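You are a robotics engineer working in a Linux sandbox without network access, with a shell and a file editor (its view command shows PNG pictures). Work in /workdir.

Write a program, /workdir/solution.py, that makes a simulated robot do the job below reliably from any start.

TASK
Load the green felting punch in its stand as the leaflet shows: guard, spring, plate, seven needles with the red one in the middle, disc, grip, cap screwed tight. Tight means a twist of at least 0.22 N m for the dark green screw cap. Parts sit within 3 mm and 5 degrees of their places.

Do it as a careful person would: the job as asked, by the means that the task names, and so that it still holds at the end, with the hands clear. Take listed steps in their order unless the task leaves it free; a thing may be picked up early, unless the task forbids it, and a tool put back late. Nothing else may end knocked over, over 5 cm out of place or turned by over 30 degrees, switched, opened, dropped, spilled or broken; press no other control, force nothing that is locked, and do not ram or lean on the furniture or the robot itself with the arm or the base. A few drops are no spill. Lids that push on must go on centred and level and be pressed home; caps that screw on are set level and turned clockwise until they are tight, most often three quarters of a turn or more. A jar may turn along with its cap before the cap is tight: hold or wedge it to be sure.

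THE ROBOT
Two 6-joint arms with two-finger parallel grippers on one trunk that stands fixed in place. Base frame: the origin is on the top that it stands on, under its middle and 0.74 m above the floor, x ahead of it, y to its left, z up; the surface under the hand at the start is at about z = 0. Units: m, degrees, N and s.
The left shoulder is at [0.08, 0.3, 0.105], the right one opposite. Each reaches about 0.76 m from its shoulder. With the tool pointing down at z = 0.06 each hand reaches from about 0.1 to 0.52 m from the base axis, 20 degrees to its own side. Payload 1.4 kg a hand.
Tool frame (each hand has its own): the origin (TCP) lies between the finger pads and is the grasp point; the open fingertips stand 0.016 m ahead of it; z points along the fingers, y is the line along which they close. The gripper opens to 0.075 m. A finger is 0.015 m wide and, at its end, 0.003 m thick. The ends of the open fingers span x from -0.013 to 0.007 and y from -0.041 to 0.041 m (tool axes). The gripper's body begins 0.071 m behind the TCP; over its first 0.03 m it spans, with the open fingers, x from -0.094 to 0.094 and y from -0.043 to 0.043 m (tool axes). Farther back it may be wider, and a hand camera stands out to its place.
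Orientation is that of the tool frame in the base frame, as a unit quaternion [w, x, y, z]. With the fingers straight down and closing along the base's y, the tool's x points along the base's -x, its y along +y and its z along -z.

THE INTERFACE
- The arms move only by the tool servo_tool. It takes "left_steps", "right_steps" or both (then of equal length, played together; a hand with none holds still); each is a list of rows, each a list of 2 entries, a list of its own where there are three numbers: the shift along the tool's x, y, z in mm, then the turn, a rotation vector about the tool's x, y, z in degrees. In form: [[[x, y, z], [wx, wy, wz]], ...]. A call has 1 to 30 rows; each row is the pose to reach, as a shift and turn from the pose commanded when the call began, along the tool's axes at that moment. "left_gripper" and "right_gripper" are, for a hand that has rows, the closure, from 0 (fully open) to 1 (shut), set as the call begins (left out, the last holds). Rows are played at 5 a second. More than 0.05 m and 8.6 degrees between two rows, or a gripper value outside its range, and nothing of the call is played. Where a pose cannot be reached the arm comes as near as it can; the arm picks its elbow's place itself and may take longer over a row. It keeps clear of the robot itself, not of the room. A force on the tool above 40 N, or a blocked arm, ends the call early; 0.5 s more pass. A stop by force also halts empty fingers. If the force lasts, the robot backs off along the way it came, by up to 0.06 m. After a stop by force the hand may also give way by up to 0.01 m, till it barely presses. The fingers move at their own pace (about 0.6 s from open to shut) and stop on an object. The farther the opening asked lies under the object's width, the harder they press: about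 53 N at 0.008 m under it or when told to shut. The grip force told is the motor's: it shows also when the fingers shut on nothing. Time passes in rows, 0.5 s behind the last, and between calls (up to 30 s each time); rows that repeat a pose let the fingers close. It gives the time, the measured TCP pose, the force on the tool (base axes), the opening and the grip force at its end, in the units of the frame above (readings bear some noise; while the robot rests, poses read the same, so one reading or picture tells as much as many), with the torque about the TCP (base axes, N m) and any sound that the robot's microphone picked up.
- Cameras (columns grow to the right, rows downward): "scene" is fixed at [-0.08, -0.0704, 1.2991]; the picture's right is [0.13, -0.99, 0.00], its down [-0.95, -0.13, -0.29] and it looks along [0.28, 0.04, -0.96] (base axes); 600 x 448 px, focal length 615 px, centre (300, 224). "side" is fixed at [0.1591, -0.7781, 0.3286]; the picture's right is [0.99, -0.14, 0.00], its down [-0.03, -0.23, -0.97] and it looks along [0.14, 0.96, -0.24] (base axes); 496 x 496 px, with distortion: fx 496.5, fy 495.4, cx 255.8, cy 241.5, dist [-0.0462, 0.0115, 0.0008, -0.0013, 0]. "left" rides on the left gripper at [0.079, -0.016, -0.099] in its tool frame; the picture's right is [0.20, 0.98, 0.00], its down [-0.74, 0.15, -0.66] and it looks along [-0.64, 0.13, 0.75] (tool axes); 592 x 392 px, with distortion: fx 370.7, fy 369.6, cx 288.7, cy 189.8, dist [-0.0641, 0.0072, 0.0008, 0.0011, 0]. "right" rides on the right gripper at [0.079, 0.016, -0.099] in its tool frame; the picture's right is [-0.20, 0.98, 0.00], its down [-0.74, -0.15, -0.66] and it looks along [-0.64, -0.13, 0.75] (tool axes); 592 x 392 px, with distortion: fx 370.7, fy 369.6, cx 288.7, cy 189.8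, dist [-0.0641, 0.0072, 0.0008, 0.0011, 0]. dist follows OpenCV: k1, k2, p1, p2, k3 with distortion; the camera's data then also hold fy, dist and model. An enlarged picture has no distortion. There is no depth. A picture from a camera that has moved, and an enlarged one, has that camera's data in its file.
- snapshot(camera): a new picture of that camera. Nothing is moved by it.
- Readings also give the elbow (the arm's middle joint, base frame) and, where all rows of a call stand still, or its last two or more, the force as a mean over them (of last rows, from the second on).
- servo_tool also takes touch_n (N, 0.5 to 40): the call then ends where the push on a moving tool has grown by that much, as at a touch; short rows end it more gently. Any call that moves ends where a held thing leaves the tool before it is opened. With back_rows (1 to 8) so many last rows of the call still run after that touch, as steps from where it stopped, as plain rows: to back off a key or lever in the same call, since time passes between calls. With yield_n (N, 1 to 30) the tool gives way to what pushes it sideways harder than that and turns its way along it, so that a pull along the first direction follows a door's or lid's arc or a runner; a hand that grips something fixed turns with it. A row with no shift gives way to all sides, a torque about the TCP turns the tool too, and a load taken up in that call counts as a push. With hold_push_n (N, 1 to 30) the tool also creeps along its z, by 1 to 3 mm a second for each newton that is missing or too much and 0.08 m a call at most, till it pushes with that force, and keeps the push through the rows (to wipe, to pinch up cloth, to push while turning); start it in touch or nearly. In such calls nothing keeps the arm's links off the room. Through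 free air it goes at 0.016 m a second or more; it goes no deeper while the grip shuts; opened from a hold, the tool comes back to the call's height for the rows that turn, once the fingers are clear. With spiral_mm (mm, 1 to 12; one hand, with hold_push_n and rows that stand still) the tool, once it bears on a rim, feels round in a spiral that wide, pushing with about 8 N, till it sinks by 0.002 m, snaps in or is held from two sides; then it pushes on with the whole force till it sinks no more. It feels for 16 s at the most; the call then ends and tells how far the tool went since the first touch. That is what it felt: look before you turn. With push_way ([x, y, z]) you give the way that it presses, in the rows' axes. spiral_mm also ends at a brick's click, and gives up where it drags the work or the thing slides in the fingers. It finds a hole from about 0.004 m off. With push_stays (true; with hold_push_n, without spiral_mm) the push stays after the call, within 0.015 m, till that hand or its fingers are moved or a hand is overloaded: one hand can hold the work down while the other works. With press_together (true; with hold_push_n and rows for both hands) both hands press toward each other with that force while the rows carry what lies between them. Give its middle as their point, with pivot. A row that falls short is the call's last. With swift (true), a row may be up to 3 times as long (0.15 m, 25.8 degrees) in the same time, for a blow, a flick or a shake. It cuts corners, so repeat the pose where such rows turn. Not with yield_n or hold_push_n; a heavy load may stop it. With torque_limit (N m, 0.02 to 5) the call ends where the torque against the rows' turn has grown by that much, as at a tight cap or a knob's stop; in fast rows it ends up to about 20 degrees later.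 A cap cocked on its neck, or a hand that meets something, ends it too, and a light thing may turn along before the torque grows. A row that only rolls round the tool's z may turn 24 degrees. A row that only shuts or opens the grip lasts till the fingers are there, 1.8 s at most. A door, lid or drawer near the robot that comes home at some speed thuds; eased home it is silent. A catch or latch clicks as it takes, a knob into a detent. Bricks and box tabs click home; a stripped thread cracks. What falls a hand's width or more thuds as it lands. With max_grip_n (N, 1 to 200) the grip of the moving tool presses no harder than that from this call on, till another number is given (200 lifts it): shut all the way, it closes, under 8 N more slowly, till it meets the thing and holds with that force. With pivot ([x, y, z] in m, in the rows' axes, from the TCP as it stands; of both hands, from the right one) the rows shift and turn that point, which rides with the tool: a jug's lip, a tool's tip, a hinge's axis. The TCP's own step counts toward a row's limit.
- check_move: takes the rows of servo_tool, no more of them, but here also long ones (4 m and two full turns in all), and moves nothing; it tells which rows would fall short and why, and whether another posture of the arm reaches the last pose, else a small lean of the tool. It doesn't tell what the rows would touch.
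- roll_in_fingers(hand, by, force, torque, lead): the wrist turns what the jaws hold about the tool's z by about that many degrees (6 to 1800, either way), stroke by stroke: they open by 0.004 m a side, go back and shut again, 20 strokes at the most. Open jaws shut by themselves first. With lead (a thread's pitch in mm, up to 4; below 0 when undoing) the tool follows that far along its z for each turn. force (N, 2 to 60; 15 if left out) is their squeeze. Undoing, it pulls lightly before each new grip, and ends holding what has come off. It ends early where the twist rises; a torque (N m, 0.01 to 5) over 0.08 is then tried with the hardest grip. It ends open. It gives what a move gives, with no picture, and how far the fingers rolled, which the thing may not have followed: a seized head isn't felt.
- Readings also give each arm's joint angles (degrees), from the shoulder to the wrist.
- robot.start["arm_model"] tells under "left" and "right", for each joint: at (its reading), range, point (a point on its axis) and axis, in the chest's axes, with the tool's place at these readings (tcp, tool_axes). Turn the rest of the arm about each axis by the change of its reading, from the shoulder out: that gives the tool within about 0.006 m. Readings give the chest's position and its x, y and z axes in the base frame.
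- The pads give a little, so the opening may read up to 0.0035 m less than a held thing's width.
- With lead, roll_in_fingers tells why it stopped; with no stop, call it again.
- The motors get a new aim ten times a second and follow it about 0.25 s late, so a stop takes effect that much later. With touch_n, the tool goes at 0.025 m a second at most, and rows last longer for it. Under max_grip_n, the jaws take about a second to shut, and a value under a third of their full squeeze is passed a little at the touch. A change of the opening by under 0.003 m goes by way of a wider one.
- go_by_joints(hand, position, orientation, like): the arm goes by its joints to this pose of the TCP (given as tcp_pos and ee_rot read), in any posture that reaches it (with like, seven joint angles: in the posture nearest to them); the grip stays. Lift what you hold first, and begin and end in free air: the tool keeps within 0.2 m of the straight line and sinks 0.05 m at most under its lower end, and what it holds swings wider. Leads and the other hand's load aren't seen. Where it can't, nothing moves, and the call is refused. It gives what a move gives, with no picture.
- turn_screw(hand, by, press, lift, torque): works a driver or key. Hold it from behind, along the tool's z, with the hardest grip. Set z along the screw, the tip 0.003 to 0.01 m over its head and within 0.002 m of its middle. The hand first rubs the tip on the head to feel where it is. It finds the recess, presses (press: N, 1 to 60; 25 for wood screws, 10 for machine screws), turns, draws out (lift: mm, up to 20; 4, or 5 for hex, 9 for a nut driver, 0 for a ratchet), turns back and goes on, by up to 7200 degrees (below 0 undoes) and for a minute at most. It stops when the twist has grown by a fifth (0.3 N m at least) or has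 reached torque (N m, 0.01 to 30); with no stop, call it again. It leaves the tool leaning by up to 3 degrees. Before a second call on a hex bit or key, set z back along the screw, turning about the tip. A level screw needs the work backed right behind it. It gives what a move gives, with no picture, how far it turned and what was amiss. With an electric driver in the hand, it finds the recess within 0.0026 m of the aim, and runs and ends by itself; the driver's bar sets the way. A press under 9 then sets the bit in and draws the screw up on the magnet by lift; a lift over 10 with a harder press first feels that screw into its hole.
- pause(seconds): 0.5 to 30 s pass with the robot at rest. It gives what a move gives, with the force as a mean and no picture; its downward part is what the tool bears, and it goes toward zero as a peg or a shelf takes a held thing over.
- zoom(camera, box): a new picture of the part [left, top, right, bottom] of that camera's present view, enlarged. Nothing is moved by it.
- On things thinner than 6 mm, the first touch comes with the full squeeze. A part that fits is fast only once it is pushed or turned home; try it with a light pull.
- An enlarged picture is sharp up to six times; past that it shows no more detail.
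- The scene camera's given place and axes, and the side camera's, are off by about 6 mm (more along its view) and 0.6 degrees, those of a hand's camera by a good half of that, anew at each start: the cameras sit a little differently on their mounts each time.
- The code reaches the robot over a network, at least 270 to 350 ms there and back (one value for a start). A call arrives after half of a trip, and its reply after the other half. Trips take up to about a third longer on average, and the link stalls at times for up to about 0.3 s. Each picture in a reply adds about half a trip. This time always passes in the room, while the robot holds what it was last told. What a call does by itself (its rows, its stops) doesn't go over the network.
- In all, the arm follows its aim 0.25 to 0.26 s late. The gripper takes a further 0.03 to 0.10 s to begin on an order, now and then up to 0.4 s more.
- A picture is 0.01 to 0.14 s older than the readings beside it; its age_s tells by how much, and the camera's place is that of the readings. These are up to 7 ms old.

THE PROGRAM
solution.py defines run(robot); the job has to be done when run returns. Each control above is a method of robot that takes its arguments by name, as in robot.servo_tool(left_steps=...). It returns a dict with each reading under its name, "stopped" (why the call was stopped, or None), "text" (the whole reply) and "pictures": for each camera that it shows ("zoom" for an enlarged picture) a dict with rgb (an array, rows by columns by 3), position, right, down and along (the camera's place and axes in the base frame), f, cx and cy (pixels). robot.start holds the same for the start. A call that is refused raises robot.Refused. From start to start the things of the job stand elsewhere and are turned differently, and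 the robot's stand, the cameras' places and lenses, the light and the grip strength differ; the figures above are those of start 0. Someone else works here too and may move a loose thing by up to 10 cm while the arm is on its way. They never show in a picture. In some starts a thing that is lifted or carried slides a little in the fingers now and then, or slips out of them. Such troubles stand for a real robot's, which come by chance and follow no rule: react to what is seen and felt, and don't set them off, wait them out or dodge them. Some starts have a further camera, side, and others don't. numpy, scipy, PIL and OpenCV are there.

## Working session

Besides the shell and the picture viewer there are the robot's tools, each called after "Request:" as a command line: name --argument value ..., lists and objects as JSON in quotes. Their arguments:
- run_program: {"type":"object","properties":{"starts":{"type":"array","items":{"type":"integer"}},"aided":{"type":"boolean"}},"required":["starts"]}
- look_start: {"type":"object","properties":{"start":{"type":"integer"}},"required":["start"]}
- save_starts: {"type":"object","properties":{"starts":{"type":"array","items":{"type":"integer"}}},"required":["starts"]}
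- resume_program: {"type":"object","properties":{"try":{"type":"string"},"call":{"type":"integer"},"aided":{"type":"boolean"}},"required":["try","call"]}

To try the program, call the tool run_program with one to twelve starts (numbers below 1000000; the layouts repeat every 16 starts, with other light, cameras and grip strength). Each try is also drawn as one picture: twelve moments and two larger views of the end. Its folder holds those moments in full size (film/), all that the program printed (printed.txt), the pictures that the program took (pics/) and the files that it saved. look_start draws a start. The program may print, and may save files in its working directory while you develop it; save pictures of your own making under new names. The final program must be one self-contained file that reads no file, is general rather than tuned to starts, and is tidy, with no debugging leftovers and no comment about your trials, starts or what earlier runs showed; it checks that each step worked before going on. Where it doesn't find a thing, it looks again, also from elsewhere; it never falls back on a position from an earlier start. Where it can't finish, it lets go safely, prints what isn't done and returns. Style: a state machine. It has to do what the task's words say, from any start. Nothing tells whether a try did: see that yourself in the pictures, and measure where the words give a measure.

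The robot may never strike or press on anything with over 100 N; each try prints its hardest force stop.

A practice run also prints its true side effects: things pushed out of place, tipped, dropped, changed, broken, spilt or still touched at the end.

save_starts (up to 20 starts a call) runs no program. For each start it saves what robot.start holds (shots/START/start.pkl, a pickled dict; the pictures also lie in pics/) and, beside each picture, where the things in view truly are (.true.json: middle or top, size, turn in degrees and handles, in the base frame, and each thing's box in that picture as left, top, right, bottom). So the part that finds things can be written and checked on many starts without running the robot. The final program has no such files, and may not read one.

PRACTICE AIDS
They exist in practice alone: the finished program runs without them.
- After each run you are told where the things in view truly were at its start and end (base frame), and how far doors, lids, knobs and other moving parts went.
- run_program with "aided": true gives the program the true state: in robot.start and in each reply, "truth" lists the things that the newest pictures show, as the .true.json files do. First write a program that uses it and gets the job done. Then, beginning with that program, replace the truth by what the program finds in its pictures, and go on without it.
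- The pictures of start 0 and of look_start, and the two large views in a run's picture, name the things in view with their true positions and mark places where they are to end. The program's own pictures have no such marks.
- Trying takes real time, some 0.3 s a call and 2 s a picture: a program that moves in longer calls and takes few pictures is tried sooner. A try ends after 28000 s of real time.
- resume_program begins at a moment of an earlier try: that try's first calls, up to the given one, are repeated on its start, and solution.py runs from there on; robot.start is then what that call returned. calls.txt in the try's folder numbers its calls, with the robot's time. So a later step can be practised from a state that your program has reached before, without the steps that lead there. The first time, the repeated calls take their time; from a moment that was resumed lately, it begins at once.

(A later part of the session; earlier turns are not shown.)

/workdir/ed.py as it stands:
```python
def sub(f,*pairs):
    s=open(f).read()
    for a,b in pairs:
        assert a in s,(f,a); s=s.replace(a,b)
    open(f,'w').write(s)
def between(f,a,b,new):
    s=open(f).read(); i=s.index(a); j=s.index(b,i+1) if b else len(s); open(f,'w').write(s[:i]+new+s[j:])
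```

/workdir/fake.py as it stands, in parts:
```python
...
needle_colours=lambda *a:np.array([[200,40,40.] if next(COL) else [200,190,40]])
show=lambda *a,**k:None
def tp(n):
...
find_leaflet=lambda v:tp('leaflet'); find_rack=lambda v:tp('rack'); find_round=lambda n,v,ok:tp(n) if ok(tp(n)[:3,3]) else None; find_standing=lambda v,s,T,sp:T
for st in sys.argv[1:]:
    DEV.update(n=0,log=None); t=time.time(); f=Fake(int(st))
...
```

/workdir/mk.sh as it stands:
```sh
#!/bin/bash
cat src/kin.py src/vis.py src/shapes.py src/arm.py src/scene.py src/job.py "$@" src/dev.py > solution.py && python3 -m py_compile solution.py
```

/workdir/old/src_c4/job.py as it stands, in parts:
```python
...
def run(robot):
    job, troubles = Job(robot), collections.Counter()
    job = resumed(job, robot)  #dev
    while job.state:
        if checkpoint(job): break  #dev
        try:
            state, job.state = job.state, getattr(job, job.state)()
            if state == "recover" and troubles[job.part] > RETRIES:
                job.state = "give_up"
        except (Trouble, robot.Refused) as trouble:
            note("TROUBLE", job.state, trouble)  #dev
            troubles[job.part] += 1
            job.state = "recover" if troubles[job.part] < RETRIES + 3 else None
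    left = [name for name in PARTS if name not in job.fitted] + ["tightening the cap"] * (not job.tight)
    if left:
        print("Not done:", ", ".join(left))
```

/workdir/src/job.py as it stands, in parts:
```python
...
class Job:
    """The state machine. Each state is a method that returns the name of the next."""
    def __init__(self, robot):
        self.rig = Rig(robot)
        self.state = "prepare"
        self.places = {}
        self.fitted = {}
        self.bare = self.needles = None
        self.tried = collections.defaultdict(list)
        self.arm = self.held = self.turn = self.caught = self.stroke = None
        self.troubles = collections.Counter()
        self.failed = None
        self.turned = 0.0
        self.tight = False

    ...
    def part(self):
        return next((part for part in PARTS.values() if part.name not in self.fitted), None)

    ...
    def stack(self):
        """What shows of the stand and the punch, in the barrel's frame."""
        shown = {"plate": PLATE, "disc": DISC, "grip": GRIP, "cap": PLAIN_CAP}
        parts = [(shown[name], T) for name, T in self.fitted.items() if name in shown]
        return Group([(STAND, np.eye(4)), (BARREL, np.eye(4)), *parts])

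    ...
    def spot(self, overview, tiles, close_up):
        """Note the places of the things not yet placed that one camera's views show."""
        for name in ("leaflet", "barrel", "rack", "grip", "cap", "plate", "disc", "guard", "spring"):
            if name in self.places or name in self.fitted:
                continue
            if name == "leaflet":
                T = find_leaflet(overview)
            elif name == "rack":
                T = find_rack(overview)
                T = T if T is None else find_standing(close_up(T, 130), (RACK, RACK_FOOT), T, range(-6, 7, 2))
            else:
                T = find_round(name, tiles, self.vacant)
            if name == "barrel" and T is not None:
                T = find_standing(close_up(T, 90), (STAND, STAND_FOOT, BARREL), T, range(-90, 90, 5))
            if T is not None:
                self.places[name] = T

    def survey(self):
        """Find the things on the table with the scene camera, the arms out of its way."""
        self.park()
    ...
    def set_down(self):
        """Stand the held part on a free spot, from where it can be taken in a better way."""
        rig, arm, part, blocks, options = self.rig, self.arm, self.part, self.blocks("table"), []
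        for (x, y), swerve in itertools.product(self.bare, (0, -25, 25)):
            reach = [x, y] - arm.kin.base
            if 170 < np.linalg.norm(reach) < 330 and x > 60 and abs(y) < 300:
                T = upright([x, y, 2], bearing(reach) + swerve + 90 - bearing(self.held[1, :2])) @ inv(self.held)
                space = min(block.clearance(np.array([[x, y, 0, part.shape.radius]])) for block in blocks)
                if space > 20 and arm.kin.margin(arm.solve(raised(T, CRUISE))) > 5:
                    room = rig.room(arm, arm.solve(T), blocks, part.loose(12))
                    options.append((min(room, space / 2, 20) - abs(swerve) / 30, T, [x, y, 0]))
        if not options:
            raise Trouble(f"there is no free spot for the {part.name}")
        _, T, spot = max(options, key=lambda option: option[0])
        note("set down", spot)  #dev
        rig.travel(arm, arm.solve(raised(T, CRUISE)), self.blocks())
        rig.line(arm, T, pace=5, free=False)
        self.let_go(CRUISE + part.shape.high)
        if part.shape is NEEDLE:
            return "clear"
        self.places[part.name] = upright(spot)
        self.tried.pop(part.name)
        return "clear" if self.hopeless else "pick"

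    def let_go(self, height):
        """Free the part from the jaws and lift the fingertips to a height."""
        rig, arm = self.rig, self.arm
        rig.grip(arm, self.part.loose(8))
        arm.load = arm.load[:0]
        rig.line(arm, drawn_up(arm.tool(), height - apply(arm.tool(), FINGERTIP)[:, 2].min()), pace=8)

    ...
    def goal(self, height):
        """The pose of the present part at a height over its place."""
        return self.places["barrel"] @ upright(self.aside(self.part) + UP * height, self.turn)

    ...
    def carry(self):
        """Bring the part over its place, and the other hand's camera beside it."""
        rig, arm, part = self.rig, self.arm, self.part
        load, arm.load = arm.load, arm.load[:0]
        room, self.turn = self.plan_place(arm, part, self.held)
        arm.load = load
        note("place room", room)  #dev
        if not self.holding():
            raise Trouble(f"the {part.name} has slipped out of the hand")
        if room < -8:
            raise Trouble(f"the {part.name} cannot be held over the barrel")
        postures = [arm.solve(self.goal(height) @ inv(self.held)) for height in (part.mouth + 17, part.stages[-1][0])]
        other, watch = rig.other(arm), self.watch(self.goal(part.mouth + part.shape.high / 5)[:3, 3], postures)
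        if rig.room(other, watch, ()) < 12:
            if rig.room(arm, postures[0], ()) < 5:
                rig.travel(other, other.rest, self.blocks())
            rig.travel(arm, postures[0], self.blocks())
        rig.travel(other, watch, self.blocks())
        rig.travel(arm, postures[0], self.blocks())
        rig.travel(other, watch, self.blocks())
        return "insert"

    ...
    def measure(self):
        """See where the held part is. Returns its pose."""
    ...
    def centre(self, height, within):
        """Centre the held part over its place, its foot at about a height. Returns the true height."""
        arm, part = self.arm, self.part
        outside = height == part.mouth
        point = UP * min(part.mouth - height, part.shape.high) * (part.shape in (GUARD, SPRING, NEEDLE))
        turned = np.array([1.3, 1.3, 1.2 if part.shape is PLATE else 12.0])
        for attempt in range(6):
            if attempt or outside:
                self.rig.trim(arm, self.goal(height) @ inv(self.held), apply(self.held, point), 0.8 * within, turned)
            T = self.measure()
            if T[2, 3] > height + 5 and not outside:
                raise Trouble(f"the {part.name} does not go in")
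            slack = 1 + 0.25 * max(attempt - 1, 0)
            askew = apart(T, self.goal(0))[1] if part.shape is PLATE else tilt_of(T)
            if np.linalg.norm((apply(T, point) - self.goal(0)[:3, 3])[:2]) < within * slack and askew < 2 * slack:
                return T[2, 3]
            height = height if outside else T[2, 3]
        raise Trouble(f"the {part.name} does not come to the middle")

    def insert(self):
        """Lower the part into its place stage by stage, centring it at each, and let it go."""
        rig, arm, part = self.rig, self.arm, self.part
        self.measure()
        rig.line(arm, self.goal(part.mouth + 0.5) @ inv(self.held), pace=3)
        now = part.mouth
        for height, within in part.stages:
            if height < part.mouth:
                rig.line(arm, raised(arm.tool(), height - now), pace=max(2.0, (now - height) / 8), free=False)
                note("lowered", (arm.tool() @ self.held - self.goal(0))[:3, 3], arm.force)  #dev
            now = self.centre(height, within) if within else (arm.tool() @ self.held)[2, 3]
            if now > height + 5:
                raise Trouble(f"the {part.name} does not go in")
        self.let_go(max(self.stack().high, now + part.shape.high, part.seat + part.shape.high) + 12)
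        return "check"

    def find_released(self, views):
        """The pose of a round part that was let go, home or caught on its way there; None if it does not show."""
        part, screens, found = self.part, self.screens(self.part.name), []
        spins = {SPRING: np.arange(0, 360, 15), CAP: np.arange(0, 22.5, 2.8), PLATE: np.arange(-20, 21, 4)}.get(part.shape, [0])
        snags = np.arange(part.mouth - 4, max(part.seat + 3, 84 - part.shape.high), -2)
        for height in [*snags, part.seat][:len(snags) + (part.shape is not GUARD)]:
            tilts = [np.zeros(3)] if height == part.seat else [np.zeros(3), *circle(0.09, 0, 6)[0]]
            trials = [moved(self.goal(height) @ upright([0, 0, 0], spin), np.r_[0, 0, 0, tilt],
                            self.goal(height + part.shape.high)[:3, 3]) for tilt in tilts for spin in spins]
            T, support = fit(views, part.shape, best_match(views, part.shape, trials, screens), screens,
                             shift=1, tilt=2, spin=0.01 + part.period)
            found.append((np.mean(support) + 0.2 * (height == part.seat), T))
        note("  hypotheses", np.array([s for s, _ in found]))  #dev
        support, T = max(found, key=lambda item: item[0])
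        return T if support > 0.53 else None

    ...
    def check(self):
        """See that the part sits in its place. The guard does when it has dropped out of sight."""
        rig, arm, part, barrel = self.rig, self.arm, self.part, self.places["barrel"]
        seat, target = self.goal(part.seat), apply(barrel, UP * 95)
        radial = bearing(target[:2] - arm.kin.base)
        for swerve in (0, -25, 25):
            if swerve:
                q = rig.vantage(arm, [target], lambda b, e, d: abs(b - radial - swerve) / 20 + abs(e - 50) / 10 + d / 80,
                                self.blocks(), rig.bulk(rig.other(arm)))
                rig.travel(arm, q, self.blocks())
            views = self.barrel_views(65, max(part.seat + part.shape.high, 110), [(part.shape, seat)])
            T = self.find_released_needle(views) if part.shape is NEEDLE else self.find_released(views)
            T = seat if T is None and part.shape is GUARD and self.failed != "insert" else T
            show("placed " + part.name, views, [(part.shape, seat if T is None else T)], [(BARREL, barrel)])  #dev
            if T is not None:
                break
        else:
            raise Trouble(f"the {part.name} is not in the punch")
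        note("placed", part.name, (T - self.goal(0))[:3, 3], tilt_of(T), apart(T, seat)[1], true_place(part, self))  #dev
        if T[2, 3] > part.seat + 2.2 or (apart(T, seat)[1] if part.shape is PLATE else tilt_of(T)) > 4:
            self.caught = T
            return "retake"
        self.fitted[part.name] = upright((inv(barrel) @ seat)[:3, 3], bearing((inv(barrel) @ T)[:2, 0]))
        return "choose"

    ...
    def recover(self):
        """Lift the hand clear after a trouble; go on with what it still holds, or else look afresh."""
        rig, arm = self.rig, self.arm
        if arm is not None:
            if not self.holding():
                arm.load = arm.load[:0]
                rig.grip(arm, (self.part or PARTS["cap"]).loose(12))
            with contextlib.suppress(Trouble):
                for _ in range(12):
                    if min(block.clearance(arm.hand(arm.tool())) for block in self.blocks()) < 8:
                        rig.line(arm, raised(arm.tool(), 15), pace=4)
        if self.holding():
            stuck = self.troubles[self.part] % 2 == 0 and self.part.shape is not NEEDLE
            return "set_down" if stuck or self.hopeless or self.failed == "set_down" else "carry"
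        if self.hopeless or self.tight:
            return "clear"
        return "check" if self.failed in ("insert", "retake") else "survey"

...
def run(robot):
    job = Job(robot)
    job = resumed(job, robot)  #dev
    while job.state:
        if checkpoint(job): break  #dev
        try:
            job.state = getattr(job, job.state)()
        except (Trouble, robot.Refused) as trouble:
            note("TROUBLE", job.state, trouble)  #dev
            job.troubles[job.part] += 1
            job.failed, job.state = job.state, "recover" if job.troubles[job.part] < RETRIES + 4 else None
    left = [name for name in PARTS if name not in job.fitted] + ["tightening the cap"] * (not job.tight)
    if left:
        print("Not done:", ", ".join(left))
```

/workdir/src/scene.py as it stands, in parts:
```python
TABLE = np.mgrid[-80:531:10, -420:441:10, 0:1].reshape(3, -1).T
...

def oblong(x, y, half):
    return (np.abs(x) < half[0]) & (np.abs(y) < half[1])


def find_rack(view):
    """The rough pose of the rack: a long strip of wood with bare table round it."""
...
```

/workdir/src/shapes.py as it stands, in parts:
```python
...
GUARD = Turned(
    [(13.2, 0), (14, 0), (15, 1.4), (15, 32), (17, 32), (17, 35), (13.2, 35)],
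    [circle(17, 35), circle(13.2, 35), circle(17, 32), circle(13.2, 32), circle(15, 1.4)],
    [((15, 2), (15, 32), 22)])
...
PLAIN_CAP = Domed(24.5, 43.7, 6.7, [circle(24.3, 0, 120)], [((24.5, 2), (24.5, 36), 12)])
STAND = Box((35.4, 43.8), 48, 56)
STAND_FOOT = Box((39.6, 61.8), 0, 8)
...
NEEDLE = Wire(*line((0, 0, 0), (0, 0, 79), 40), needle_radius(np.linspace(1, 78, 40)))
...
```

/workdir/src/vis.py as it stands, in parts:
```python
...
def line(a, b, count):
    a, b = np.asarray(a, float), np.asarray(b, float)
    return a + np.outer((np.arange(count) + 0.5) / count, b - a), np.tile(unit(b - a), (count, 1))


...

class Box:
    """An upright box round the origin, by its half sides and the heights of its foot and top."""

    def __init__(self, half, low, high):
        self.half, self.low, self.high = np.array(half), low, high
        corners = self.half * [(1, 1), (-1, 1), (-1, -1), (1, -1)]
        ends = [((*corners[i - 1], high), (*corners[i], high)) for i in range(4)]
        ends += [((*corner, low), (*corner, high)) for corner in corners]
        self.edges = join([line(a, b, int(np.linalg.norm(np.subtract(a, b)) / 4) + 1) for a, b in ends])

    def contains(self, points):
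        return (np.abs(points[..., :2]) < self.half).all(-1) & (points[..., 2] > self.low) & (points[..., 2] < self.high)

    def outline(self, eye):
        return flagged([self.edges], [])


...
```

```bash
cd /workdir && python3 - <<'E'
from ed import *
sub('src/vis.py',('''by its half sides and the heights of its foot and top."""

    def __init__(self, half, low, high):
        self.half, self.low, self.high = np.array(half), low, high''','''by its half sides, the heights of its foot and top, and its bore."""

    def __init__(self, half, low, high, bore=0.0):
        self.half, self.low, self.high, self.bore = np.array(half), low, high, bore'''),
('''        return (np.abs(points[..., :2]) < self.half).all(-1) & (points[..., 2] > self.low) & (points[..., 2] < self.high)
''','''        x, y, z = np.moveaxis(points, -1, 0)
        return oblong(x, y, self.half) & (z > self.low) & (z < self.high) & (np.hypot(x, y) >= self.bore)
'''),
('class Box:','''def oblong(x, y, half):
    return (np.abs(x) < half[0]) & (np.abs(y) < half[1])


class Box:'''))
sub('src/scene.py',('''def oblong(x, y, half):
    return (np.abs(x) < half[0]) & (np.abs(y) < half[1])


''',''))
sub('src/shapes.py',('Box((35.4, 43.8), 48, 56)','Box((35.4, 43.8), 48, 56, bore=20)'))
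sub('src/job.py',
('        self.failed = None\n','        self.offered = self.released = False\n'),
('for height in [*snags, part.seat][:len(snags) + (part.shape is not GUARD)]:','for height in (*snags, part.seat):'),
('found.append((np.mean(support) + 0.2','found.append((sum(support) / max(np.count_nonzero(support), 1) + 0.2'),
('abs(e - 50) / 10 + d / 80','abs(e - 65) / 6 + d / 80'),
('self.failed != "insert"','self.released'),
('''            if T is not None:
                break
        else:
            raise''','''            if T is not None:
                break
        self.offered = self.released = False
        if T is None:
            raise'''),
('''        self.measure()
        rig.line(arm, self.goal''','''        self.offered = True
        self.measure()
        rig.line(arm, self.goal'''),
('''        self.let_go(max(self.stack()''','''        self.released = True
        self.let_go(max(self.stack()'''),
('''            self.caught = T
''','''            self.caught, self.offered = T, True
'''),
('''        _, T, spot = max(options, key=lambda option: option[0])
''','''        _, T, spot = max(options, key=lambda option: option[0])
        self.offered = False
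'''),
(' or self.failed == "set_down"',''),('if self.failed in ("insert", "retake")','if self.offered'),
('job.failed, job.state = job.state, "recover"','job.state = "recover"'),
('''        if room < -8:
            raise''','''        if room < -8 and part.shape is not NEEDLE:
            self.troubles[part] += 1
            return "set_down"
        if room < -8:
            raise'''),
)
sub('fake.py',("show=lambda","Part.fills=lambda s,o:True; Job.find_released_needle=lambda s,v:s.goal(23)\nshow=lambda"),("bare","bare") if 0 else ("for st in sys.argv[1:]:","bare_spots=lambda v:TABLE[(TABLE[:,:2]%20==0).all(1),:2]\nfor st in sys.argv[1:]:"))
E
./mk.sh; nproc; time (for g in "0 1 2 3" "4 5 6 7" "8 9 10 11" "12 13 14 15"; do python3 fake.py $g & done; wait) 2>&1 | sed -E 's/([0-9]\.[0-9])[0-9]/\1/g; s/,0\)/)/g' | sort -n
```

```text
2
0 780 1132 40 guard 1.5 L(-40,20) spring 0.1 L(-70,20) plate 1.2 L(0,20) red n1.2 L(-40,25) n1 2.1 L(-40,25) n2 1.8 L(-40,25) n3 1.4 L(-30,25) n4 1.1 L(-30,25) n5 1.1 L(-30,25) n6 1.0 L(-20,25) disc 1.4 R(40,20) grip 2.3 R(70,25) cap 0.0 R(10,20) []
Not done: disc, grip, cap, tightening the cap
Not done: plate, red needle, needle 1, needle 2, needle 3, needle 4, needle 5, needle 6, disc, grip, cap, tightening the cap
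Not done: plate, red needle, needle 1, needle 2, needle 3, needle 4, needle 5, needle 6, disc, grip, cap, tightening the cap
Not done: plate, red needle, needle 1, needle 2, needle 3, needle 4, needle 5, needle 6, disc, grip, cap, tightening the cap
Not done: tightening the cap
Not done: tightening the cap
Not done: tightening the cap
Not done: tightening the cap
Not done: tightening the cap
Not done: tightening the cap
Not done: tightening the cap
Not done: tightening the cap
Not done: tightening the cap
Not done: tightening the cap
Not done: tightening the cap
Not done: tightening the cap
1 793 1164 44 guard 1.0 R(30,20) spring 0.0 L(-30,20) plate 1.4 L(50,20) red n0.5 L(-20,20) n1 1.0 L(-20,20) n2 0.7 L(-20,20) n3 0.3 L(-10,20) n4 0.3 L(-10,20) n5 0.2 L(0,20) n6 0.3 L(0,20) disc 0.0 R(40,20) grip 0.7 R(30,20) cap 0.1 L(-70,20) []
2 811 1186 44 guard 0.9 L(-60,20) spring 0.1 L(-60,20) plate 0.9 L(30,20) red n2.0 L(-20,25) n1 2.2 R(40,20) n2 2.5 L(-20,25) n3 1.5 L(-20,25) n4 1.3 L(-20,25) n5 1.2 L(-20,25) n6 1.2 L(-20,25) disc 0.0 R(70,20) grip 1.0 R(10,20) cap 1.4 R(50,20) []
3 830 1197 24 guard 0.9 L(-10,20) spring 0.1 L(-60,20) plate 0.2 L(-20,20) red n1.4 L(-30,25) n1 2.4 L(-40,25) n2 1.8 L(-40,25) n3 1.0 L(-30,25) n4 1.1 L(-30,25) n5 1.1 L(-20,25) n6 1.4 L(-20,25) disc 0.0 R(30,20) grip 0.8 R(50,20) cap 0.3 L(-60,20) []
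4 802 1185 42 guard 1.1 L(-10,25) spring 0.1 R(80,20) plate 1.5 L(-20,20) red n2.0 R(50,20) n1 1.7 R(40,20) n2 1.9 R(40,20) n3 2.3 R(50,20) n4 3.3 R(50,25) n5 2.9 L(-10,30) n6 2.8 L(-10,30) disc 1.1 R(10,20) grip 0.2 R(0,20) cap 1.2 R(50,20) []
5 835 1214 43 guard 1.3 R(30,20) spring 0.0 L(-50,20) plate 0.7 L(0,20) red n2.3 L(-30,25) n1 1.8 R(40,20) n2 2.3 R(40,20) n3 2.0 L(-30,25) n4 1.6 L(-30,25) n5 1.1 L(-30,25) n6 1.1 L(-20,25) disc 0.0 R(30,20) grip 1.1 R(20,20) cap 0.0 R(80,20) []
6 835 1213 47 guard 0.0 L(-70,20) spring 0.2 L(-50,20) plate 1.3 L(-70,20) red n0.5 L(-30,20) n1 0.5 L(-40,20) n2 0.5 L(-40,20) n3 0.5 L(-30,20) n4 0.5 L(-20,20) n5 0.4 L(-10,20) n6 0.4 L(-10,20) disc 0.1 R(80,20) grip 0.2 R(20,20) cap 5.8 R(20,10) []
7 833 1210 23 guard 0.1 R(30,20) spring 0.0 L(-60,20) plate 0.5 L(0,20) red n1.6 L(-30,25) n1 1.9 L(-40,25) n2 1.6 L(-40,25) n3 1.4 L(-30,25) n4 1.5 L(-20,25) n5 1.5 L(-20,25) n6 1.7 L(-10,25) disc 1.9 R(50,20) grip 0.2 R(70,20) cap 0.6 R(0,20) []
8 788 1153 39 guard 0.3 R(50,20) spring 0.0 L(-50,20) plate 1.4 L(20,20) red n1.3 L(-30,25) n1 1.7 L(-40,25) n2 1.8 L(-40,25) n3 1.4 L(-30,25) n4 1.2 L(-20,25) n5 1.3 L(-20,25) n6 1.4 L(-10,25) disc 2.0 L(-40,20) grip 0.9 R(30,20) cap 0.5 L(-70,20) []
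9 269 359 24 guard 0.1 L(-20,20) spring 0.6 L(-40,20) plate 0.6 L(40,20) []
10 479 666 42 guard 0.6 L(-90,20) spring 0.1 L(-70,20) plate 2.5 L(-110,20) red n1.6 R(40,20) n1 0.6 R(40,20) n2 1.2 R(40,20) n3 2.2 R(40,20) n4 2.7 R(40,20) n5 2.6 L(-30,30) n6 2.3 L(-30,30) disc 19.8 R(-20,-30,-12) ['[479] TROUBLE set_down there is no free spot for the disc\n', '[479] TROUBLE set_down there is no free spot for the disc\n']
11 270 368 23 guard 0.0 R(80,20) spring 0.0 L(-50,20) plate 1.4 L(30,20) []
12 803 1163 41 guard 0.1 L(-70,20) spring 0.0 L(-60,20) plate 0.7 L(0,20) red n1.2 L(-30,25) n1 2.0 L(-30,25) n2 1.4 L(-30,25) n3 1.0 L(-30,25) n4 1.2 L(-20,25) n5 1.3 L(-20,25) n6 1.3 L(-10,25) disc 0.2 R(10,20) grip 0.2 R(70,20) cap 0.6 R(30,20) []
13 786 1150 43 guard 0.6 L(-10,20) spring 0.4 L(-30,20) plate 0.5 L(-90,20) red n1.1 L(-30,20) n1 2.0 L(-30,20) n2 1.7 L(-30,20) n3 0.8 L(-30,20) n4 0.4 L(-30,20) n5 0.3 L(-30,20) n6 0.3 L(-20,20) disc 0.1 R(80,20) grip 0.6 R(30,20) cap 0.1 R(20,20) []
14 783 1137 43 guard 1.1 R(30,20) spring 0.1 L(-70,20) plate 0.0 L(-80,20) red n1.2 L(-40,25) n1 2.1 L(-40,25) n2 1.5 L(-40,25) n3 1.1 L(-30,25) n4 1.0 L(-30,25) n5 1.2 L(-20,25) n6 1.3 L(-20,25) disc 0.0 R(20,20) grip 0.7 R(20,20) cap 0.0 R(70,20) []
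15 269 359 16 guard 0.0 L(-40,20) spring 0.1 L(-50,20) plate 0.0 L(-10,20) []
real	2m35.908s
user	4m56.274s
sys	0m8.356s
```

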